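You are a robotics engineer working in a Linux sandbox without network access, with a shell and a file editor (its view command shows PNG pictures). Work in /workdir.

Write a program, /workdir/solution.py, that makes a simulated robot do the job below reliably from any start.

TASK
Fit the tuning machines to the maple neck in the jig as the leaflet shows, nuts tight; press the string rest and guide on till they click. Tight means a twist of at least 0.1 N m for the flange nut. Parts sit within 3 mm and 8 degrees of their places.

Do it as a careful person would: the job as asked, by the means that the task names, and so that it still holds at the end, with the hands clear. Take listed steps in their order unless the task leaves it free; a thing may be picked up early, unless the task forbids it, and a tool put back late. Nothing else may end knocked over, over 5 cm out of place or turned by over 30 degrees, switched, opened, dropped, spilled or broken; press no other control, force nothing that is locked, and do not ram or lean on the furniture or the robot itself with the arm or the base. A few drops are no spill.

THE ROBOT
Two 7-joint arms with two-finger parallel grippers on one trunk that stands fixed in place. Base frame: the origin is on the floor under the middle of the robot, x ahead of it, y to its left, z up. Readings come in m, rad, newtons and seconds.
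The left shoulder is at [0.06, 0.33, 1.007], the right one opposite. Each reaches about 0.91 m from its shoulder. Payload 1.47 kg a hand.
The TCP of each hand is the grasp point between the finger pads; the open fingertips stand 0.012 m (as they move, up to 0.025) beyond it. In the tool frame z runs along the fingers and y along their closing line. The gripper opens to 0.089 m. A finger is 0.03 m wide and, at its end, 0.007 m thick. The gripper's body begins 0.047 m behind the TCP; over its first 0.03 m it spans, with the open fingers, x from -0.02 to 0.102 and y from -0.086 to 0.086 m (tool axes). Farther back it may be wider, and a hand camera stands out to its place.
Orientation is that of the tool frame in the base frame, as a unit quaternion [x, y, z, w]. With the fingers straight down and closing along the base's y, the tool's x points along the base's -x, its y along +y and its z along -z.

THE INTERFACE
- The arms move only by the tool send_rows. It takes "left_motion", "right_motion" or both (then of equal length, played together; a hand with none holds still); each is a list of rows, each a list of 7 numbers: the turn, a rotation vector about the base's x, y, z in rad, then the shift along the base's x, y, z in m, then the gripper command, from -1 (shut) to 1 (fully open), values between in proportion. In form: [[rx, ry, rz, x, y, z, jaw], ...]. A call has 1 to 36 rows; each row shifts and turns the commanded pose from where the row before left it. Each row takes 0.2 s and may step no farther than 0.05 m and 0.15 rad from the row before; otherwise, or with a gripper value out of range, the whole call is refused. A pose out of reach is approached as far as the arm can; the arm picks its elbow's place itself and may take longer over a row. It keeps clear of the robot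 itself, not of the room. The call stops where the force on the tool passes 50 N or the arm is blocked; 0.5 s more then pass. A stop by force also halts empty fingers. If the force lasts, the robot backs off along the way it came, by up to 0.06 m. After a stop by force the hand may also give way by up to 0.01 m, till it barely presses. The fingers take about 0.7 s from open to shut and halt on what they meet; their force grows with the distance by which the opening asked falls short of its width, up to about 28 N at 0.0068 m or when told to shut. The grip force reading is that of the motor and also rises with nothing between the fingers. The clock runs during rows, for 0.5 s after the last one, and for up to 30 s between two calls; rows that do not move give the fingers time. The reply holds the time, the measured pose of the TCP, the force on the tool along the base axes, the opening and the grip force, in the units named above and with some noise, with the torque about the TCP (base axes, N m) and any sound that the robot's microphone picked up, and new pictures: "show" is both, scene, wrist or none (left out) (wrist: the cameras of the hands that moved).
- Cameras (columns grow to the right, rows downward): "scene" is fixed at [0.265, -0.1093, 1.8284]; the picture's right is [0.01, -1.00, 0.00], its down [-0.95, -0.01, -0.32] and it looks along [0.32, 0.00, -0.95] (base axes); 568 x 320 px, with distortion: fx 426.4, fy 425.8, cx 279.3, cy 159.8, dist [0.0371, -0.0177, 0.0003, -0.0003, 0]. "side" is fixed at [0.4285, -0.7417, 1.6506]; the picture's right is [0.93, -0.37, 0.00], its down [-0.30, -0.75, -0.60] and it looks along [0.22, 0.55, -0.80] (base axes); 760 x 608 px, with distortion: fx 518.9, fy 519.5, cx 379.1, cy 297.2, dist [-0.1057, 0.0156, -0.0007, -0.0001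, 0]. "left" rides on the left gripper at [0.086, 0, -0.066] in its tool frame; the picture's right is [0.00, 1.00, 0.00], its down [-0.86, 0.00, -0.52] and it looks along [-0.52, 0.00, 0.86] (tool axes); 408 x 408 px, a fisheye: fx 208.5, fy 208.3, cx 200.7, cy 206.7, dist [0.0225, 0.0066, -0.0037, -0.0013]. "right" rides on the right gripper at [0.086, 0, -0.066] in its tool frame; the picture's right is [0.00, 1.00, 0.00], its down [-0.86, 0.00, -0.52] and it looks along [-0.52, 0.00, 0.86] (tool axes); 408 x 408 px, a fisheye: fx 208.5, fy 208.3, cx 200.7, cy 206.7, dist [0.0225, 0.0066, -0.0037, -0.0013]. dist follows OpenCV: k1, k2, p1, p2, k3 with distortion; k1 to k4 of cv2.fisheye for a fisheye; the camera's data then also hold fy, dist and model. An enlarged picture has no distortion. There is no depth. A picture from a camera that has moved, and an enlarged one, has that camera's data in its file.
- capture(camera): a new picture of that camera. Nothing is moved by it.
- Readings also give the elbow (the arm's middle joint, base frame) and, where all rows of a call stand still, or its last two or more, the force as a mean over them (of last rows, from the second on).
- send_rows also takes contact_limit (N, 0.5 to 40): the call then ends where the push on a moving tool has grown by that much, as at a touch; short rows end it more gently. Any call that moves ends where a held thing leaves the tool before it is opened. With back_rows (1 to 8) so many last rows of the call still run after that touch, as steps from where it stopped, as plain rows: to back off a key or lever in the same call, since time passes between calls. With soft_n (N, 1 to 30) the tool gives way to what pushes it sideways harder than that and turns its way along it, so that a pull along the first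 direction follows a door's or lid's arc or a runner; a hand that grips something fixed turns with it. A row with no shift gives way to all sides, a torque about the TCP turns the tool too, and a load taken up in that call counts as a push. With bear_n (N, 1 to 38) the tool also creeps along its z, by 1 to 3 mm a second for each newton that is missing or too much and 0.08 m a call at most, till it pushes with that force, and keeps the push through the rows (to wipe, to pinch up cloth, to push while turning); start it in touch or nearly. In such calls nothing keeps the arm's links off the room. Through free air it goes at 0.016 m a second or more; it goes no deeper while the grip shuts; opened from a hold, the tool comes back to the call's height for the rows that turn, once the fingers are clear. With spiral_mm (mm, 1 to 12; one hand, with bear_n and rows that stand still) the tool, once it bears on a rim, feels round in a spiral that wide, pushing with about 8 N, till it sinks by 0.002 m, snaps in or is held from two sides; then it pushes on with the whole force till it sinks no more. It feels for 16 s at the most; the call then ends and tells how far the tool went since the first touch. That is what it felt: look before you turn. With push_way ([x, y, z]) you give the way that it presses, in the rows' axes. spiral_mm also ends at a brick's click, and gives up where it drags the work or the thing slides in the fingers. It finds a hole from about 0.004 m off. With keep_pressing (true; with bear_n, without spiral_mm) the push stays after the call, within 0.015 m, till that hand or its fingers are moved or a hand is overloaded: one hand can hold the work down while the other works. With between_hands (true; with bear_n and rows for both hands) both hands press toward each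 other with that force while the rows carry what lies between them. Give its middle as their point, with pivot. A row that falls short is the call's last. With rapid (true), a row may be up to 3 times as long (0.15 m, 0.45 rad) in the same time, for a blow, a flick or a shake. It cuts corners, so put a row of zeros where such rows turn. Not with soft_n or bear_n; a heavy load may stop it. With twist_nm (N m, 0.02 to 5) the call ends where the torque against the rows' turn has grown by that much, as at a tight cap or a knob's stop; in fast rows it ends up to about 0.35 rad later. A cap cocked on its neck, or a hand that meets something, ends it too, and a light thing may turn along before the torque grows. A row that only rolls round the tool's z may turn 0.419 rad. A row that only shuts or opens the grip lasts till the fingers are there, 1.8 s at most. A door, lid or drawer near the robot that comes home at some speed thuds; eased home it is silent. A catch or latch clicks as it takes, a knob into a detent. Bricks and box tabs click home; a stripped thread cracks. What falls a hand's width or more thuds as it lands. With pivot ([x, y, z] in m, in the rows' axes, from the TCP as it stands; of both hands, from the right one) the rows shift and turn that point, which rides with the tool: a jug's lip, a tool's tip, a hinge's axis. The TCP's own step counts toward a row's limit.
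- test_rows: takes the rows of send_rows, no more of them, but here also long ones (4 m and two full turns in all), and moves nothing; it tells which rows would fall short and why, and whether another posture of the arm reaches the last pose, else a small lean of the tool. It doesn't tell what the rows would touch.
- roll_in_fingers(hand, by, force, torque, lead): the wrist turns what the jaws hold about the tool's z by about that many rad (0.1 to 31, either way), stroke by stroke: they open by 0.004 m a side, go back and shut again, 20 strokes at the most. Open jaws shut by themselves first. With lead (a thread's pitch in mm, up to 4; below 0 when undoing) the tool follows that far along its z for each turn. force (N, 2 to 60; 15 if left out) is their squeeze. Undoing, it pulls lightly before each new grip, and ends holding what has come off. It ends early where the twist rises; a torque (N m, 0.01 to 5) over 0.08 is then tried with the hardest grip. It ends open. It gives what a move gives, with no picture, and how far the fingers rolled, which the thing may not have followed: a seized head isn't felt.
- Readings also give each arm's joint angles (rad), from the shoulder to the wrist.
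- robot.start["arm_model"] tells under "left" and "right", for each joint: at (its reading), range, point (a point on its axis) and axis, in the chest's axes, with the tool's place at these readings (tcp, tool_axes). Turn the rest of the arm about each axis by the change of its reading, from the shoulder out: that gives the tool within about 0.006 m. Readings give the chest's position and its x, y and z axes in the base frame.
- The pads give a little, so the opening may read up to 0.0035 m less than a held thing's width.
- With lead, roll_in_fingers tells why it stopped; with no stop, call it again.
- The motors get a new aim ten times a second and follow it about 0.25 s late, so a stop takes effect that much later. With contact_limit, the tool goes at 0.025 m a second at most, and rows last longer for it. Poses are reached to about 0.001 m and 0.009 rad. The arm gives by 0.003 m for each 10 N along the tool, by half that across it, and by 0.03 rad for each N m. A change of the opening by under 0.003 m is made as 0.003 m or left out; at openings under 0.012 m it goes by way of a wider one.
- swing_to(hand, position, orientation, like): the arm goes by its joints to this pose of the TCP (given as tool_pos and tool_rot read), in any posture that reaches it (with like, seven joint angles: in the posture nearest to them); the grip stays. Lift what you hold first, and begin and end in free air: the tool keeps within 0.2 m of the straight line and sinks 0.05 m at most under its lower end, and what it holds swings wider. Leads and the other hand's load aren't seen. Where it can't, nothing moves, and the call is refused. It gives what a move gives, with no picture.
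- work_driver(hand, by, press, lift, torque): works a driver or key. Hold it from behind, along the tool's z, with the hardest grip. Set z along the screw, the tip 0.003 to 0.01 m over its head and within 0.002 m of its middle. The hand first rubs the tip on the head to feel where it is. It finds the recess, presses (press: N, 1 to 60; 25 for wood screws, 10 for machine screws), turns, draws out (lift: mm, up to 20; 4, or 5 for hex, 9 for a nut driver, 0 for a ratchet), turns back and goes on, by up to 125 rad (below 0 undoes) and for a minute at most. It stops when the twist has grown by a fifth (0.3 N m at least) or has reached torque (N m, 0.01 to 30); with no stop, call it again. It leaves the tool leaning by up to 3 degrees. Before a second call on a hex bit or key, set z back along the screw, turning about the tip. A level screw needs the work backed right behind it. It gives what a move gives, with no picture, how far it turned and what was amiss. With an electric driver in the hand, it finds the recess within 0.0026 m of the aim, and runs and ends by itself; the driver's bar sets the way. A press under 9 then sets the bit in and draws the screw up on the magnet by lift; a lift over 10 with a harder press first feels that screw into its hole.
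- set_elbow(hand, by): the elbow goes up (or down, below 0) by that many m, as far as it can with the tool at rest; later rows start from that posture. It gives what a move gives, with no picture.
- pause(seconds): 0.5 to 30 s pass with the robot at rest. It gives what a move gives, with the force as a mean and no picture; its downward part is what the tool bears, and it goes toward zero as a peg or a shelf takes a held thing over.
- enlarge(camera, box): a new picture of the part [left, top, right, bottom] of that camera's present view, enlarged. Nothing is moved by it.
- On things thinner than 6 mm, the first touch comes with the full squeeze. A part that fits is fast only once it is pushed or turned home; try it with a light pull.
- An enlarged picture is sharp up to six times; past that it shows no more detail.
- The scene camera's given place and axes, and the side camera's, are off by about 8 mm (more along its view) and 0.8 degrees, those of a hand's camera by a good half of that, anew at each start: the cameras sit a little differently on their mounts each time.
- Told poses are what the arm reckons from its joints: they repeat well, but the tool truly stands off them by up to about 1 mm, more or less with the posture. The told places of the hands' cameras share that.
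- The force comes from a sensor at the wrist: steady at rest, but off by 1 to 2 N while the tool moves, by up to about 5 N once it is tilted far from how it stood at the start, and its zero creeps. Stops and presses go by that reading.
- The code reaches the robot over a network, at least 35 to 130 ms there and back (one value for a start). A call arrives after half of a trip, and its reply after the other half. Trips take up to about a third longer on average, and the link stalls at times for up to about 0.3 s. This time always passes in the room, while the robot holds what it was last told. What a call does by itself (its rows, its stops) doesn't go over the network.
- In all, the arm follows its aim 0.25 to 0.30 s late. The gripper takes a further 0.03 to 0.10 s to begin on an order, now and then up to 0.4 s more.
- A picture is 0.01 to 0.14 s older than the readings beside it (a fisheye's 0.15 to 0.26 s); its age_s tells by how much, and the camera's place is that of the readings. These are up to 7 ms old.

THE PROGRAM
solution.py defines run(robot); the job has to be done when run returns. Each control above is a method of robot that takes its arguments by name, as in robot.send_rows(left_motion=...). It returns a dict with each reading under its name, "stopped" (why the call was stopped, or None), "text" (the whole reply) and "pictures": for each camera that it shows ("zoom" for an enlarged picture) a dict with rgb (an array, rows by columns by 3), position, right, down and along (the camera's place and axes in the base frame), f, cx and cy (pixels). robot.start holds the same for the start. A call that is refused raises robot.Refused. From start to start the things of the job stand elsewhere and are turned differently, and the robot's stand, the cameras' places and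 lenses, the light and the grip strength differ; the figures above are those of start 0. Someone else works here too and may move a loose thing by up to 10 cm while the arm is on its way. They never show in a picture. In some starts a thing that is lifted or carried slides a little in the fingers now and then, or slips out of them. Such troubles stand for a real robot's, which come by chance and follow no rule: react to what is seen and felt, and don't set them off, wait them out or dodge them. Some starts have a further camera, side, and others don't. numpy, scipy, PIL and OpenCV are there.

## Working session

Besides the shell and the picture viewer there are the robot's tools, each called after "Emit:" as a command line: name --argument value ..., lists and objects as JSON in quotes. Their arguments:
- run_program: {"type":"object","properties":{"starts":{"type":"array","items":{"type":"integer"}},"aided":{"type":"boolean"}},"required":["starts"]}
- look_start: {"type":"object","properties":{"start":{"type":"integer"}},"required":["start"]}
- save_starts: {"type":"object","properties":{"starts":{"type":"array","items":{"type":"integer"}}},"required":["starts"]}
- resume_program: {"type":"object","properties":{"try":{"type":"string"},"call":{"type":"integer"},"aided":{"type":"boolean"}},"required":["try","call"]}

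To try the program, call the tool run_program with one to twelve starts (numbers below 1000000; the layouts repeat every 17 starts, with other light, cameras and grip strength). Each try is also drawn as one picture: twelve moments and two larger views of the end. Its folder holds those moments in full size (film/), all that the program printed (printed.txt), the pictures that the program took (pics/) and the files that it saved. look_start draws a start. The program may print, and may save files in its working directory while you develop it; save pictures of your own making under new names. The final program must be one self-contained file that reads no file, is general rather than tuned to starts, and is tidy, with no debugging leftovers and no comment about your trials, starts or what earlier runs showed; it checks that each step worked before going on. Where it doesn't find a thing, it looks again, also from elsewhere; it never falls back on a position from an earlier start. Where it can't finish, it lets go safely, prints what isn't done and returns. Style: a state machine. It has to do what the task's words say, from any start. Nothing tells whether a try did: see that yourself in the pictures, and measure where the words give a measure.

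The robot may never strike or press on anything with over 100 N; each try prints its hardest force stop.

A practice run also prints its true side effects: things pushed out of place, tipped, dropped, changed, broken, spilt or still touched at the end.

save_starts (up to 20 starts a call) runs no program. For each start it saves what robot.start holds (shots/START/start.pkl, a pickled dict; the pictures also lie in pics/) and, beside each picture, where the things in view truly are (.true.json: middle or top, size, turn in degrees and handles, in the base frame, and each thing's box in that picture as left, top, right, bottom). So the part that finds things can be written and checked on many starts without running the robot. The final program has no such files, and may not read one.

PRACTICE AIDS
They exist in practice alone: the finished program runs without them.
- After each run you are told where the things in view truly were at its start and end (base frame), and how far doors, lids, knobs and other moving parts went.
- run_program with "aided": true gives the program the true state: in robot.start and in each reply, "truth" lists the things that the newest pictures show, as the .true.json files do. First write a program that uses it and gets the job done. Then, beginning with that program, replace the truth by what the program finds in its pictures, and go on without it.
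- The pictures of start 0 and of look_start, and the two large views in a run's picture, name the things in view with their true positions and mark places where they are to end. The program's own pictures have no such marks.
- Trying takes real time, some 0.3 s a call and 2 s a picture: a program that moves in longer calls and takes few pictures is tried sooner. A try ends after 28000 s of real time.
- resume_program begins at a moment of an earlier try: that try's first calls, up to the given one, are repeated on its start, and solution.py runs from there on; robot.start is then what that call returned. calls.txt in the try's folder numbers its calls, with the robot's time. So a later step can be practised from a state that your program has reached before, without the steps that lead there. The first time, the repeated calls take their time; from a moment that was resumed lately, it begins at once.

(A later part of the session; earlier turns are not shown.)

```bash
cd /workdir; ls; ls src src_v1; wc -l src/*.py src_v1/*.py; cat mk.sh; cat res.sh
```

```text
ba.py
ba2.py
c5.py
cal5.npy
dims.py
dims2.py
e1.py
e10.py
e11.py
e12.py
e13.py
e14.py
e15.py
e16.py
e17.py
e18.py
e19.py
e2.py
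e3.py
e4.py
e5.py
e6.py
e7.py
e8.py
e9.py
g1.py
g2.py
g3.py
lib.py
lib0.py
mk.sh
mont.py
pics
res.sh
runs
shots
solution.py
src
src_v1
start0
t1.py
t2.py
t3.py
t4.py
t5.py
t6.py
tab.py
tr.py
vis0.py
src:
00_head.py
10_shapes.py
20_vision.py
25_find.py
27_parts.py
30_arm.py
40_bench.py
50_job.py
dbg.py

src_v1:
00_head.py
10_shapes.py
20_vision.py
25_find.py
27_parts.py
30_arm.py
40_bench.py
50_job.py
dbg.py
    95 src/00_head.py
   107 src/10_shapes.py
   206 src/20_vision.py
    49 src/25_find.py
   217 src/27_parts.py
   187 src/30_arm.py
   203 src/40_bench.py
   433 src/50_job.py
    85 src/dbg.py
    90 src_v1/00_head.py
   105 src_v1/10_shapes.py
   188 src_v1/20_vision.py
    45 src_v1/25_find.py
   162 src_v1/27_parts.py
   187 src_v1/30_arm.py
   203 src_v1/40_bench.py
   433 src_v1/50_job.py
    85 src_v1/dbg.py
  3080 total
#!/bin/bash
# mk.sh exp.py : development build
cat src/[0-8]*.py src/dbg.py "$@" > solution.py; python3 -c "import ast;ast.parse(open('solution.py').read())"; date
#!/bin/bash
# res.sh runfolder call [extra.py] : build a development solution that resumes there
f=$(printf 'runs/%s/s%04d.pkl' $1 $2)
echo "RESUME=($2,'$(base64 -w0 $f)')" > /tmp/resume.py
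./mk.sh /tmp/resume.py $3
```

```bash
cd /workdir; cat src/00_head.py src/10_shapes.py
```

```text
"""Fits six tuning machines, their nuts, the string guide and the string rest to a guitar neck."""
import contextlib
import copy
import functools
import itertools

import cv2
import numpy as np
from scipy.optimize import least_squares
from scipy.spatial import ConvexHull
from scipy.spatial.transform import Rotation

MM = 1e-3
UP = np.array([0.0, 0.0, 1.0])


class Trouble(Exception):
    """A step cannot be finished."""


# ---------------------------------------------------------------- geometry

def vec(x=0.0, y=0.0, z=0.0):
    """A vector given in millimetres."""
    return np.array([x, y, z], float) * MM


def turn(axis, degrees):
    return Rotation.from_euler(axis, degrees, degrees=True).as_matrix()


def rotvec(matrix):
    return Rotation.from_matrix(matrix).as_rotvec()


def angle_between(a, b):
    """The turn from one set of axes to another, in degrees."""
    return np.degrees(norm(rotvec(b @ a.T)))


def wrap(degrees, period=360.0):
    return (degrees + period / 2) % period - period / 2


def heading(v):
    return np.degrees(np.arctan2(v[1], v[0]))


def norm(v):
    return np.linalg.norm(v, axis=-1)


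class Pose:
    """A rigid placement; a @ b chains two, a(points) maps points."""

    def __init__(self, p=(0.0, 0.0, 0.0), R=np.eye(3)):
        self.p, self.R = np.array(p, float), np.array(R, float)

    def __call__(self, points):
        return np.asarray(points) @ self.R.T + self.p

    def __matmul__(self, other):
        return Pose(self(other.p), self.R @ other.R)

    def inverse(self):
        return Pose(-self.p @ self.R, self.R.T)

    def shifted(self, by):
        return Pose(self.p + by, self.R)

    def raised(self, by):
        return self.shifted(by * UP)

    def twisted(self, twist):
        """Shifted by twist[:3] and turned about its own origin by twist[3:], in outer axes."""
        return Pose(self.p + twist[:3], Rotation.from_rotvec(twist[3:]).as_matrix() @ self.R)

    @property
    def yaw(self):
        return heading(self.R[:, 1]) - 90.0

    @property
    def tilt(self):
        return np.degrees(np.arccos(np.clip(self.R[2, 2], -1.0, 1.0)))


def upright(p, yaw=0.0):
    return Pose(p, turn('z', yaw))


def pointing(yaw, pitch=0.0):
    """Tool axes with the fingers down; a pitch above 0 leans the tool so that its camera rises."""
    return turn('z', yaw) @ turn('y', 180.0 + pitch)


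# ---------------------------------------------------------------- shapes (millimetres)

def box(x0, x1, y0, y1, z0, z1):
    return np.array(list(itertools.product((x0, x1), (y0, y1), (z0, z1))), float)


def lathe(profile, sides=24, phase=0.0):
    """The corners of a body of revolution about z, from (radius, height) pairs."""
    a = np.radians(phase) + np.arange(sides) * 2 * np.pi / sides
    return np.concatenate([np.c_[r * np.cos(a), r * np.sin(a), np.full(sides, z)] for r, z in profile])


def blocked(planes, points, rays, margin):
    """Which of the segments from points along rays pass through a convex solid."""
    gap = points @ planes[:, :3].T + planes[:, 3] + margin
    rate = rays @ planes[:, :3].T
    rate[np.abs(rate) < 1e-12] = 1e-12
    t = -gap / rate
    return np.where(rate > 0, t, 1.0).min(1) > np.where(rate < 0, t, 0.0).max(1).clip(0.0)


def hull_planes(corners):
    return np.unique(ConvexHull(corners).equations.round(7), axis=0)


class Shape:
    """Convex solids and flat rims, kept as points along their edges."""

    def __init__(self, solids, rims=(), step=1.0, outline=False):
        self.outline = outline
        self.solids = [corners * MM for corners in solids]
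        self.planes = [hull_planes(corners) for corners in self.solids]
        edges = []
        for index, corners in enumerate(self.solids):
            hull = ConvexHull(corners)
            normals = hull.equations[:, :3]
            for face, side in itertools.product(range(len(normals)), range(3)):
                other = hull.neighbors[face, side]
                bend = normals[face] @ normals[other]
                if other > face and bend < 0.9999:
                    a, b = corners[np.delete(hull.simplices[face], side)]
                    edges.append((a, b, normals[face], normals[other], index, bend < 0.88 and not outline))
        for rim in rims:
            edges += [(a * MM, b * MM, UP, UP, -1, True) for a, b in zip(rim[:-1], rim[1:])]
        rows = []
        for a, b, *rest in edges:
            count = max(1, round(norm(b - a) / (step * MM)))
            rows += [(a + (b - a) * (i + 0.5) / count, (b - a) / norm(b - a), *rest) for i in range(count)]
        self.points, self.tangents, self.left, self.right, self.solid, self.crease = map(np.array, zip(*rows))

    def only(self, keep):
        """The same solids with just those edge points for which keep holds."""
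        chosen = keep(self.points / MM)
        for name in ('points', 'tangents', 'left', 'right', 'solid', 'crease'):
            setattr(self, name, getattr(self, name)[chosen])
        return self

    def seen_from(self, eye):
        """Indices of the edge points that show from eye, which is given in the shape's frame."""
        rays = eye - self.points
        a, b = (rays * self.left).sum(1) > 0, (rays * self.right).sum(1) > 0
        shown = np.flatnonzero((a != b) | (self.crease & a & b))
        for index, planes in enumerate(self.planes):
            back = rays[shown] * (0.3 if self.outline else 0.0)
            hidden = blocked(planes, self.points[shown] - back, rays[shown] + back, -2e-5 if self.outline else 2e-5)
            shown = shown[~hidden | (self.solid[shown] == index)]
        return shown


def circle(radius, x=0.0, y=0.0, z=0.0):
    ring = lathe([(radius, z)], 32) + [x, y, 0.0]
    return np.r_[ring, ring[:1]]


def rectangle(x, y):
    return np.array([[x, y, 0], [-x, y, 0], [-x, -y, 0], [x, -y, 0], [x, y, 0]], float)


# The jig's frame lies on its plate amid the nests, the neck's on the headstock amid the holes;
# y runs toward the headstock's end. A part's frame lies in the middle of its foot.
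POSTS = np.array([[x, y, 0.0] for y in (-40.0, 0.0, 40.0) for x in (24.0, -24.0)])
HOLE_RADIUS = 5.25
NEST_WALLS = [box(-14.5, -11.5, -14.5, 14.5, 0, 5.8), box(-11.5, 14.5, 11.5, 14.5, 0, 5.8),
              box(-11.5, 14.5, -14.5, -11.5, 0, 5.8), box(11.5, 14.5, 5.1, 11.5, 0, 5.8),
              box(11.5, 14.5, -11.5, -5.1, 0, 5.8)]
NESTS = Shape([(wall + [26.0, y, 0.0]) * [np.sign(x), 1, 1] for x, y, _ in POSTS for wall in NEST_WALLS],
              step=2.5, outline=True)
HOLES = Shape([], [circle(HOLE_RADIUS, x, y) for x, y, _ in POSTS])
TUNER = Shape([box(-10.6, 10.6, -8.7, 12.5, 0.2, 11.6),
               lathe([(4.35, 11.6), (4.35, 32.4), (3.3, 33.5)]),
               lathe([(3.1, 33.5), (3.1, 43.6), (2.05, 44.7)]),
               lathe([(1.75, 12.5), (1.75, 24.1)], 16)[:, [0, 2, 1]] + [0, 0, 6.6],
               np.array([[s * x, y, z] for s in (-1, 1) for z in (5.0, 9.2)
                         for x, y in ((4.7, 24.1), (9.55, 31.85), (6.9, 38.8))])])
NUT = Shape([lathe([(8.9, 0), (8.9, 1.0)]), lathe([(8.1, 1.0), (8.1, 8.1)], 6, 30)], [circle(4.85, z=8.1)], step=0.7)
GUIDE = Shape([lathe([(5.5, 0), (5.5, 9.0)]), lathe([(6.2, 9.0), (6.2, 10.5), (5.2, 11.4)])], step=0.7, outline=True)
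REST = Shape([box(-20.9, 20.9, -2.8, 2.8, 0, 11.6)], outline=True)
FLAT_REST = Shape([box(-20.9, 20.9, -5.8, 5.8, 0, 5.6)], outline=True)
POST = Shape([lathe([(4.35, 0), (4.35, 6.4), (3.3, 7.5)]), lathe([(3.1, 7.5), (3.1, 17.6), (2.05, 18.7)])], step=0.5)
PIN = Shape([lathe([(2.0, 0), (2.0, 6.0), (1.3, 6.8)])], step=0.4, outline=True)
SLOT = Shape([box(-21.2, 21.2, 3.7, 9.0, 0, 3.0), box(-21.3, 21.3, -60, -3.7, 0, 5.0)],
             outline=True).only(lambda points: points[:, 1] > -25)
BOARD = Shape([box(-135, 135, -460, 460, -9, 0)], [rectangle(135 - d, 460 - d) for d in (5, 10, 15)], step=3.0)
PLATE = Shape([box(-67.5, 67.5, -545, 85, -15, 0)], step=3.0)
HEADSTOCK = Shape([box(-37, 37, -100, 80, -14, 0), box(-22, 22, -200, -88.8, 0, 11)], step=3.0)
```

```bash
cd /workdir; cat src/20_vision.py
```

```text
# ---------------------------------------------------------------- pictures

CAMERA_MOUNT = Pose([0.0864, 0.0, -0.0666], turn('y', -31.245) @ turn('z', 90.0))
FREE = np.eye(6)
SLIDING = FREE[:, [0, 1]]
PLANAR = FREE[:, [0, 1, 5]]
LEVEL = FREE[:, [0, 1, 2, 5]]
TUMBLING = FREE[:, [0, 1, 3, 4, 5]]
SWIVELLING = FREE[:, [5]]


class Lens:
    """Maps between points in a camera's frame and pixels."""

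    def __init__(self, data):
        self.f = np.array([data['f'], data.get('fy', data['f'])])
        self.centre = np.array([data['cx'], data['cy']])
        self.size = np.array(data['rgb'].shape[1::-1])
        self.bend = np.array(data['dist'], float) if data.get('model') == 'fisheye' else None

    def project(self, v):
        if self.bend is None:
            return v[..., :2] / np.maximum(v[..., 2:], 1e-6) * self.f + self.centre
        r = np.maximum(norm(v[..., :2]), 1e-12)
        angle = np.minimum(np.arctan2(r, v[..., 2]), 1.4)
        radius = angle * (1 + sum(k * angle ** (2 * i + 2) for i, k in enumerate(self.bend)))
        return v[..., :2] * (radius / r)[..., None] * self.f + self.centre

    def covers(self, pixels):
        return ((pixels > 3) & (pixels < self.size - 4)).all(-1)


def cover(mask, pixels, border):
    """Clears the convex patch that the pixels span in a mask, with a border round it."""
    outline = cv2.convexHull(np.round(pixels.clip(-9999, 9999)).astype(np.int32))
    cv2.fillConvexPoly(mask, outline, 0)
    cv2.polylines(mask, [outline], True, 0, border)


class View:
    """A picture from a hand's camera, with the pose that the tool had."""

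    def __init__(self, data, tcp, mount, opening):
        self.rgb, self.lens = data['rgb'], Lens(data)
        axes = Rotation.from_matrix(np.array([data['right'], data['down'], data['along']]).T).as_matrix()
        self.tool = Pose(tcp, axes @ CAMERA_MOUNT.R.T)
        self.camera = self.tool @ mount
        self.tones = cv2.GaussianBlur(np.sqrt(self.rgb.astype(np.float32) / 255 + 0.01), (0, 0), 0.9)
        self.screens = [hull_planes(self.tool(corners)) for corners in hand_solids(opening)]

    def project(self, points):
        return self.lens.project((np.asarray(points) - self.camera.p) @ self.camera.R)

    def cast(self, points, z):
        """Where the lines of sight through the points meet that height."""
        rays = points - self.camera.p
        return self.camera.p + rays * (z - self.camera.p[2]) / rays[..., 2:]

    def scale(self, point):
        """Pixels to the metre at that point."""
        return self.lens.f[0] / ((point - self.camera.p) @ self.camera.R[:, 2])

    def behind(self, *things):
        """The same view, minding that these placed shapes hide what lies behind them."""
        view = copy.copy(self)
        view.screens = self.screens + [hull_planes(pose(solid)) for shape, pose in things for solid in shape.solids]
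        return view

    def without(self, *things):
        """The same view with these placed shapes painted out."""
        view, kept = copy.copy(self), np.ones(self.tones.shape[:2], np.float32)
        for shape, pose in things:
            for solid in shape.solids:
                cover(kept, self.project(pose(solid)), 9)
        around = cv2.GaussianBlur(self.tones * kept[..., None], (0, 0), 12)
        around /= cv2.GaussianBlur(kept, (0, 0), 12)[..., None] + 1e-6
        share = cv2.GaussianBlur(kept, (0, 0), 2)[..., None]
        view.tones = share * self.tones + (1 - share) * around
        return view

    def shows(self, points):
        """Which points lie in the picture and are not behind the hand or another screen."""
        shown = self.lens.covers(self.project(points))
        for planes in self.screens:
            shown &= ~blocked(planes, points, self.camera.p - points, 0.0)
        return shown

    def sample(self, image, pixels):
        pixels = pixels.astype(np.float32)
        return cv2.remap(image, pixels[..., 0], pixels[..., 1], cv2.INTER_LINEAR, borderMode=cv2.BORDER_REPLICATE)

    def edges(self, shape, pose):
        """Indices, places and picture directions of those of a shape's edge points that show."""
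        index = shape.seen_from(pose.inverse()(self.camera.p))
        index = index[self.shows(pose(shape.points[index]))]
        points = pose(shape.points[index])
        along = self.project(points + shape.tangents[index] @ pose.R.T * 1e-4) - self.project(points)
        return index, points, along / (norm(along)[:, None] + 1e-12)

    def snap(self, points, along, reach):
        """For each point the nearest clear edge across it: where it lies, its normal and its weight."""
        pixels, across = self.project(points), along[:, ::-1] * [-1, 1]
        steps = np.arange(-reach - 1, reach + 1.01, 0.5)
        line = pixels[:, None] + across[:, None] * steps[:, None]
        tones = np.mean([self.sample(self.tones, line + k * along[:, None]) for k in (-2, 0, 2)], 0)
        slope = norm(tones[:, 2:] - tones[:, :-2])
        before, middle, after, steps = slope[:, :-2], slope[:, 1:-1], slope[:, 2:], steps[2:-2]
        merit = ((middle >= before) & (middle >= after)) * np.minimum(middle, 0.06) * np.exp(-(steps / reach) ** 2)
        pick = np.arange(len(points)), merit.argmax(1)
        curve = np.minimum(before[pick] - 2 * middle[pick] + after[pick], -1e-9)
        offset = steps[pick[1]] + np.clip(0.25 * (before[pick] - after[pick]) / curve, -0.5, 0.5)
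        weight = np.minimum(middle[pick] / 0.04, 1.0) ** 2 * (merit[pick] > 0)
        return pixels + across * offset[:, None], across, weight


def finger_reach(opening):
    """How far the fingertips stand beyond the TCP at that opening."""
    return np.interp(opening / MM, (0, 8, 14, 30, 42, 55, 70, 89), (24.4, 25.0, 25.2, 25.0, 23.8, 21.9, 18.9, 12.1)) * MM


@functools.lru_cache
def hand_solids(opening):
    """The fingers, their links and the gripper's body, a little oversize, in the tool's frame."""
    half, tip = opening / MM / 2, finger_reach(opening) / MM
    finger = [box(-15.5, 15.5, half - 0.3, half + 7.5, tip - 45, tip + 0.3),
              np.r_[box(-11, 11, half, half + 14, tip - 14, tip - 13), box(-11, 11, half, half + 17, tip - 45, tip - 44)],
              np.r_[box(-21, 21, half, half + 21, tip - 34, tip - 33), box(-21, 21, 5, half + 50, -50, -49)]]
    return [c * [1, side, 1] * MM for c in finger for side in (-1, 1)] + [box(-40, 35, -50, 50, -100, -45) * MM]


@functools.lru_cache
def hand_planes(opening):
    """The faces of the hand's solids, of its camera and of the wrist."""
    camera, wrist = box(30, 106, -20, 20, -100, -47) * MM, box(-48, 48, -48, 48, -290, -100) * MM
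    return [hull_planes(corners) for corners in hand_solids(opening) + [camera, wrist]]


def refine(views, shape, pose, freedom, reaches=(6, 4, 3, 2)):
    """Moves a shape within its freedom till its edges lie on the pictures' edges."""
    for reach in reaches:
        matches = []
        for view in views:
            index, points, along = view.edges(shape, pose)
            if len(index):
                matches.append((view, shape.points[index], *view.snap(points, along, reach)))
        if not matches:
            break
        strength = np.concatenate([match[4] for match in matches])

        def misses(trial):
            return np.concatenate([((view.project(trial(points)) - found) * across).sum(1)
                                   for view, points, found, across, _ in matches])

        for _ in range(4):
            miss = misses(pose)
            slopes = np.array([misses(pose.twisted(1e-5 * way)) - miss for way in freedom.T]).T / 1e-5
            weighted = slopes.T * strength / (1 + (miss / (0.3 * reach)) ** 2)
            damping = np.diag(1e6 * norm(freedom[:3].T) ** 2 + 100.0)
            pose = pose.twisted(-freedom @ np.linalg.solve(weighted @ slopes + damping, weighted @ miss))
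    return pose


def support(views, shape, pose):
    """The share of a shape's showing edges that the pictures bear out."""
    votes = []
    for view in views:
        index, points, along = view.edges(shape, pose)
        if len(index):
            found, _, weight = view.snap(points, along, 4)
            slack = max(0.8, 0.2 * MM * view.scale(pose.p))
            votes.append(np.sqrt(weight) * np.exp(-0.5 * (norm(found - view.project(points)) / slack) ** 2))
    return float(np.concatenate(votes).mean()) if votes else 0.0


def edge_field(tones, blur):
    """At each pixel the cosine and sine of twice the edge's normal, weighted by how clear the edge is."""
    tones = cv2.GaussianBlur(tones, (0, 0), blur)
    gx, gy = cv2.Sobel(tones, cv2.CV_32F, 1, 0) / 8, cv2.Sobel(tones, cv2.CV_32F, 0, 1) / 8
    xx, xy, yy = (gx * gx).sum(2), (gx * gy).sum(2), (gy * gy).sum(2)
    return np.dstack([xx - yy, 2 * xy]) / (xx + yy + 0.006 ** 2)[..., None]


def search(view, shape, poses, radius, step, keep):
    """Slides a shape level about each of the poses and returns the places where it fits best."""
    field = edge_field(view.tones, max(0.5, 0.5 * step * view.scale(poses[0].p)))
    line = np.arange(-radius, radius + step / 2, step)
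    shifts = np.array([[x, y, 0.0] for x in line for y in line if np.hypot(x, y) <= radius + step / 2])
    found = []
    for pose in poses:
        index, points, along = view.edges(shape, pose)
        if len(index) < 20:
            continue
        few = slice(None, None, len(index) // 100 + 1)
        points, (tx, ty) = points[few], along[few].T
        seen = view.sample(field, view.project(shifts[:, None] + points))
        merit = (seen[..., 0] * (ty * ty - tx * tx) - seen[..., 1] * 2 * tx * ty).mean(1)
        found.append((merit.max(), pose.shifted(shifts[merit.argmax()])))
    return [pose for _, pose in sorted(found, key=lambda entry: -entry[0])[:keep]]


def locate(view, shape, poses, radius, freedom, step=0.7 * MM, keep=3):
    """The best fit of a shape near the poses, with its support."""
    fits = [refine([view], shape, pose, freedom) for pose in search(view, shape, poses, radius, step, keep) + poses[:1]]
    return max(((pose, support([view], shape, pose)) for pose in fits), key=lambda fit: fit[1])
```

```bash
cd /workdir; cat src/25_find.py src/27_parts.py
```

```text
# ---------------------------------------------------------------- finding things

def grid(xs, ys):
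    return np.stack(np.meshgrid(xs, ys, 0.0, indexing='ij'), -1)[:, :, 0]


def plan_view(view, frame, xs, ys):
    """The picture as seen from straight above, on a grid in a level frame, and where it is valid."""
    pixels = view.project(frame(grid(xs, ys)))
    return view.sample(view.rgb, pixels).astype(np.float32), view.lens.covers(pixels)


def find_headstock(view, heights):
    """The place where six dark spots on maple best match the holes, and how well they do."""
    step = 1.5 * MM
    xs, ys = np.arange(0.2, 0.9, step), np.arange(-0.35, 0.45, step)
    best = 0.0, None
    for z in heights:
        rgb, valid = plan_view(view, Pose(z * UP), xs, ys)
        around = cv2.morphologyEx(cv2.GaussianBlur(rgb, (0, 0), 1.0), cv2.MORPH_CLOSE, np.ones((11, 11)))
        maple = valid & (around[..., 0] > 1.3 * around[..., 2]) & (around[..., 0] > 40)
        spots = maple * (1 - cv2.GaussianBlur(rgb[..., 0], (0, 0), 1.5) / (around[..., 0] + 1))
        for yaw in range(-45, 46, 3):
            shifts = np.round(POSTS @ turn('z', yaw).T * MM / step).astype(int)[:, :2]
            match = np.min([np.roll(spots, -shift, (0, 1)) for shift in shifts], 0)
            i, j = np.unravel_index(match.argmax(), match.shape)
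            if match[i, j] > best[0]:
                best = match[i, j], upright([xs[i], ys[j], z], yaw)
    return best


def fit_holes(view, guess, radius):
    """The headstock's pose in one picture, and its support."""
    trials = [guess.raised(z * MM) @ upright(vec(), yaw) for z in (-12, -6, 0, 6, 12) for yaw in (-3, 0, 3)]
    return locate(view, HOLES, trials, radius, FREE)


def fit_mount(sightings, mount, neck):
    """The camera's true place on its hand, and the neck's pose, from sightings of the holes."""
    def misses(x):
        holes = neck.twisted(LEVEL @ x[6:])(POSTS * MM)
        return np.concatenate([(view.lens.project((view.tool @ mount.twisted(x[:6])).inverse()(holes))
                                - view.project(seen(POSTS * MM))).ravel() / view.scale(seen.p) / (0.2 * MM)
                               for view, seen in sightings] + [x[:3] / vec(6, 6, 1), x[3:6] / 0.01])

    fit = least_squares(misses, np.zeros(10), x_scale=1e-3, loss='soft_l1')
    return mount.twisted(fit.x[:6]), neck.twisted(LEVEL @ fit.x[6:]), np.sqrt(np.mean(fit.fun ** 2)) * 0.2 * MM


# ---------------------------------------------------------------- loose parts

BOARD_HALF = vec(135, 460, 0)
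BOARD_THICKNESS = 9 * MM
FLANGE_RADIUS = 8.9 * MM


def brass(rgb, mat):
    red, green, blue = np.moveaxis(rgb / mat, -1, 0)
    return (red - blue > 0.4 * (red + blue)) & (green < 0.85 * red) & (green > 0.4 * red)


def pale(rgb, mat):
    ratio = rgb / mat
    return (ratio.min(-1) > 1.25) & (ratio.min(-1) > 0.7 * ratio.max(-1))


def dark(rgb, mat):
    """Dark spots, but not dark lines or areas."""
    grey = cv2.GaussianBlur(rgb.mean(-1), (0, 0), 2.5)
    lines = np.ones((1, 35)), np.ones((35, 1)), np.eye(25), np.eye(25)[::-1]
    around = np.min([cv2.morphologyEx(grey, cv2.MORPH_CLOSE, np.uint8(line)) for line in lines], 0)
    return np.clip(5 * (1 - grey / (around + 1)), 0, 1) * (grey < 0.75 * mat.mean(-1))


class Kind:
    """A sort of part, with lengths given in millimetres.

    width, opening, height: what the jaws close on, how far they open for it and how high their tips stay.
    period: the turn about z after which it looks the same; 0 for a round part.
    colour, patch: a test for a telling colour, and points of its top that have it.
    least, sure: how well a survey and a close picture must bear it out.
    lies, waist: the tilts and rolls at which it rests when it has fallen over, and where on its axis to take it then.
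    """

    def __init__(self, name, shape, width, opening, height=0.0, period=360, colour=None, patch=(),
                 least=1.0, sure=1.0, lies=(), waist=0.0):
        self.name, self.shape, self.period = name, shape, period
        self.width, self.opening, self.height = width * MM, opening * MM, height * MM
        self.colour, self.patch, self.least, self.sure = colour, np.array(patch, float) * MM, least, sure
        self.lies, self.waist = lies, waist * MM
        self.freedom = PLANAR if period else SLIDING
        self.middle = (shape.points.min(0) + shape.points.max(0)) / 2
        self.radius = norm(shape.points - self.middle).max()

    def hold(self, yaw, pitch=0.0, offset=0.0):
        """The tool's pose in the part's frame; leaning fingers take the part by their lower corner."""
        R, side = pointing(0.0, pitch), np.copysign(1.0, pitch)
        inset = np.clip(1.2 / np.tan(np.radians(abs(pitch) + 1e-6)), 5.0, 15.0)
        corner = R @ (vec(-15.0 * side) + finger_reach(self.width) * UP)
        return upright(vec(), yaw) @ Pose(vec(inset * side + offset) + self.height * UP - corner, R)

    def holds(self, yaws, pitches=(0, 8, 16, 24, 28, -8, -16), offsets=()):
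        """Ways to hold the part, each with a measure of how awkward it is."""
        ways = [(pitch, 0.0) for pitch in pitches] + [(0, offset) for offset in offsets]
        return [(self.hold(yaw, pitch, offset), max(pitch, -1.5 * pitch) / 6 + abs(offset) / 5)
                for yaw in yaws for pitch, offset in ways]

    def resting(self, spot, R):
        """The pose in which the part, so turned, rests on a spot."""
        return Pose(spot - min(0.0, (self.shape.points @ R[2]).min()) * UP, R)


class Part:
    """A part where it was seen, and how well the pictures bore that out."""

    def __init__(self, kind, pose, merit=1.0):
        self.kind, self.pose, self.merit = kind, pose, merit

    @property
    def points(self):
        return self.pose(self.kind.shape.points)

    @property
    def placed(self):
        return self.kind.shape, self.pose

    @property
    def toppled(self):
        return self.pose.tilt > 60.0


BAR = [(x, 0, 5) for x in range(-17, 18, 4)]
TUNERS = Kind('tuner', TUNER, 8.7, 18, 13.0, 360, pale, [(x, y, 9) for x in (-4, 4) for y in (28, 35)], 0.5, 0.42,
              lies=[(90, 90), (90, -90), (103, 90), (103, -90), (95, 0), (136, 180)], waist=18)
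NUTS = Kind('nut', NUT, 13.9, 23, 2.3, 60, brass, lathe([(6.2, 8)], 12), 0.28, 0.6,
            lies=[(105, 0), (180, 0)], waist=5)
GUIDES = Kind('string guide', GUIDE, 12.5, 22, 2.3, 0, dark, lathe([(4, 11)], 8), 0.3, 0.65,
              lies=[(86, 0), (180, 0)], waist=5)
RESTS = Kind('string rest', REST, 6.1, 18, 7.0, 180, pale, BAR, 0.6, 0.5)
FLAT_RESTS = Kind('string rest', FLAT_REST, 42.0, 52, 2.0, 180, pale, BAR, 0.6, 0.5)
NECKS = Kind('neck', HEADSTOCK, 47.6, 68)


def beyond_edge(board, point):
    """How far a point lies outside the board's nearest edge, and the level way out across that edge."""
    local = board.inverse()(point)
    axis = np.argmax((np.abs(local) - BOARD_HALF)[:2])
    return abs(local[axis]) - BOARD_HALF[axis], board.R[:, axis] * np.sign(local[axis])


class Survey:
    """Pictures taken from one place, joined to a plan of the board's end at the height of the parts' tops."""

    def __init__(self, views, board):
        self.views, self.frame = views, board @ Pose(vec(-175, 185, 9))
        xs, ys = np.arange(365) * MM, np.arange(325) * MM
        self.rgb, self.free = np.zeros((len(xs), len(ys), 3), np.float32), np.zeros((len(xs), len(ys)), np.uint8)
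        for view in views:
            rgb, valid = plan_view(view, self.frame, xs, ys)
            self.rgb[valid], self.free[valid] = rgb[valid], 1
        self.field = edge_field(np.sqrt(self.rgb / 255 + 0.01), 1.0) * cv2.erode(self.free, np.ones((7, 7)))[..., None]
        self.beyond = (np.abs((board.inverse() @ self.frame)(grid(xs, ys))) - BOARD_HALF)[..., :2].max(-1)
        on_mat = (self.beyond < -3 * MM) & (self.free > 0)
        mat = np.where(on_mat[..., None], self.rgb, np.median(self.rgb[on_mat], 0))
        self.mat = cv2.medianBlur(mat.astype(np.uint8), 71) + 1.0

    def matched(self, image, points, weights):
        """The weighted mean of the image at the points, for every shift of them."""
        stencil = np.zeros((91, 91), np.float32)
        np.add.at(stencil, tuple(np.round(points[:, :2] / MM).astype(int).T + 45), weights / len(points))
        return cv2.filter2D(image.astype(np.float32), -1, stencil, borderType=cv2.BORDER_CONSTANT)

    def merits(self, kind, pose, coloured):
        """For each place, how well the edges, along and across, and the colour of a part so turned match the plan."""
        shown = kind.shape.seen_from(pose.inverse()(UP))
        points, (tx, ty, _) = pose(kind.shape.points[shown]), (kind.shape.tangents[shown] @ pose.R.T).T
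        top = np.abs(points[:, 2] - 9 * MM) < 5 * MM
        along = np.abs(kind.shape.tangents[shown, 0]) > 0.7
        edges = [self.matched(self.field[..., 0], points[side], (tx * tx - ty * ty)[side])
                 - self.matched(self.field[..., 1], points[side], (2 * tx * ty)[side])
                 for side in (top & along, top & ~along)]
        return np.sqrt(np.prod(np.clip(edges, 0, 1), 0)) * self.matched(coloured, pose(kind.patch), 1.0)

    def claim(self, part):
        """Marks what the part covers in the plan as taken."""
        for solid in part.kind.shape.solids:
            spots = self.frame.inverse()(self.views[0].cast(part.pose(solid), self.frame.p[2])) / MM
            cover(self.free, spots[:, 1::-1], 5)

    def find(self, kinds, count, strictness=1.0):
        """Up to so many parts of these kinds, on or close by the board, the clearest first."""
        if count <= 0:
            return []
        coloured = kinds[0].colour(self.rgb, self.mat) * self.free
        trials = [(kind, upright(vec(), yaw)) for kind in kinds for yaw in range(0, kind.period or 1, 6)]
        merits = np.array([self.merits(kind, pose, coloured) for kind, pose in trials])
        best, which, parts = merits.max(0) * (self.beyond < 18 * MM), merits.argmax(0), []
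        while len(parts) < count:
            i, j = np.unravel_index(best.argmax(), best.shape)
            kind, pose = trials[which[i, j]]
            if best[i, j] < strictness * kind.least:
                break
            pose = refine(self.views, kind.shape, self.frame @ Pose(vec(i, j, -9), pose.R), kind.freedom)
            parts.append(Part(kind, pose, best[i, j]))
            self.claim(parts[-1])
            cv2.circle(best, (int(j), int(i)), 12, 0.0, -1)
            best *= self.free
        return parts


def changes(before, after, frame):
    """The spots of a level plan at which the later picture shows something new, each with its size."""
    xs, ys = np.arange(-0.16, 0.3, 2 * MM), np.arange(-0.06, 0.56, 2 * MM)
    old, new = (np.sqrt(plan_view(view, frame, xs, ys)[0] / 255 + 0.01) for view in (before, after))
    near = np.ones((3, 3))
    differs = np.maximum(new - cv2.dilate(old, near), cv2.erode(old, near) - new).max(-1) > 0.05
    has_edges = cv2.morphologyEx(new, cv2.MORPH_GRADIENT, np.ones((5, 5))).max(-1) > 0.1
    points = frame(grid(xs, ys))[differs & has_edges]
    points, spots = points[before.shows(points) & after.shows(points)], []
    while len(points) and len(spots) < 8:
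        trials = points[::len(points) // 500 + 1]
        close = norm(points - trials[:, None]) < 14 * MM
        patch = points[close[close.sum(1).argmax()]]
        spots.append((len(patch), patch.mean(0)))
        points = points[norm(points - patch.mean(0)) > 28 * MM]
    return spots


def stances(part, board):
    """The ways in which a surveyed part may stand: kind, trial poses and their range beyond the board's edge."""
    beyond, out = beyond_edge(board, part.pose.p)
    for kind in (RESTS, FLAT_RESTS) if part.kind in (RESTS, FLAT_RESTS) else (part.kind,):
        yaws = {0: [0], 60: range(0, 60, 10)}.get(kind.period, (-5, 0, 5))
        poses = [part.pose @ upright(vec(), yaw) for yaw in yaws]
        yield kind, poses, (-np.inf, 2 * MM)
        if beyond > -8 * MM:
            yield kind, [pose.raised(-BOARD_THICKNESS) for pose in poses], (4 * MM, np.inf)
        if beyond > -8 * MM and kind is NUTS:
            for tilt in np.radians((31, 37, 43, 49, 55)):
                lean = np.r_[(FLANGE_RADIUS * np.sin(tilt) - BOARD_THICKNESS) * UP, np.cross(UP, out) * tilt]
                yield kind, [pose.twisted(lean) for pose in poses], (-3 * MM, 11 * MM)


def inspect(view, part, board):
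    """What a close picture makes of a surveyed part."""
    view, fits = view.behind((BOARD, board.raised(-1.5 * MM))), [Part(part.kind, part.pose, 0.0)]
    for kind, poses, (low, high) in stances(part, board):
        pose, merit = locate(view, kind.shape, poses, 13 * MM, kind.freedom, keep=2)
        if low < beyond_edge(board, pose.p)[0] < high:
            fits.append(Part(kind, pose, merit))
    return max(fits, key=lambda fit: fit.merit)


def identify(view, kind, spot):
    """The best fit, near a spot, of a part that may stand or lie in any way."""
    fits = []
    for tilt, roll in [(0, 0), *kind.lies]:
        yaws = range(0, (kind.period or 1) if tilt % 180 == 0 else 360, 10)
        turns = [turn('z', yaw) @ turn('x', tilt) @ turn('z', roll) for yaw in yaws]
        poses = [kind.resting(spot - R @ kind.middle * [1, 1, 0], R) for R in turns]
        freedom = TUMBLING if kind is TUNERS else PLANAR
        fits.append(Part(kind, *locate(view, kind.shape, poses, 28 * MM, freedom, step=MM)))
        log('  lie', tilt, roll, fits[-1].merit, fits[-1].pose)
    return max(fits, key=lambda fit: fit.merit + 0.1 * (not fit.toppled))
```

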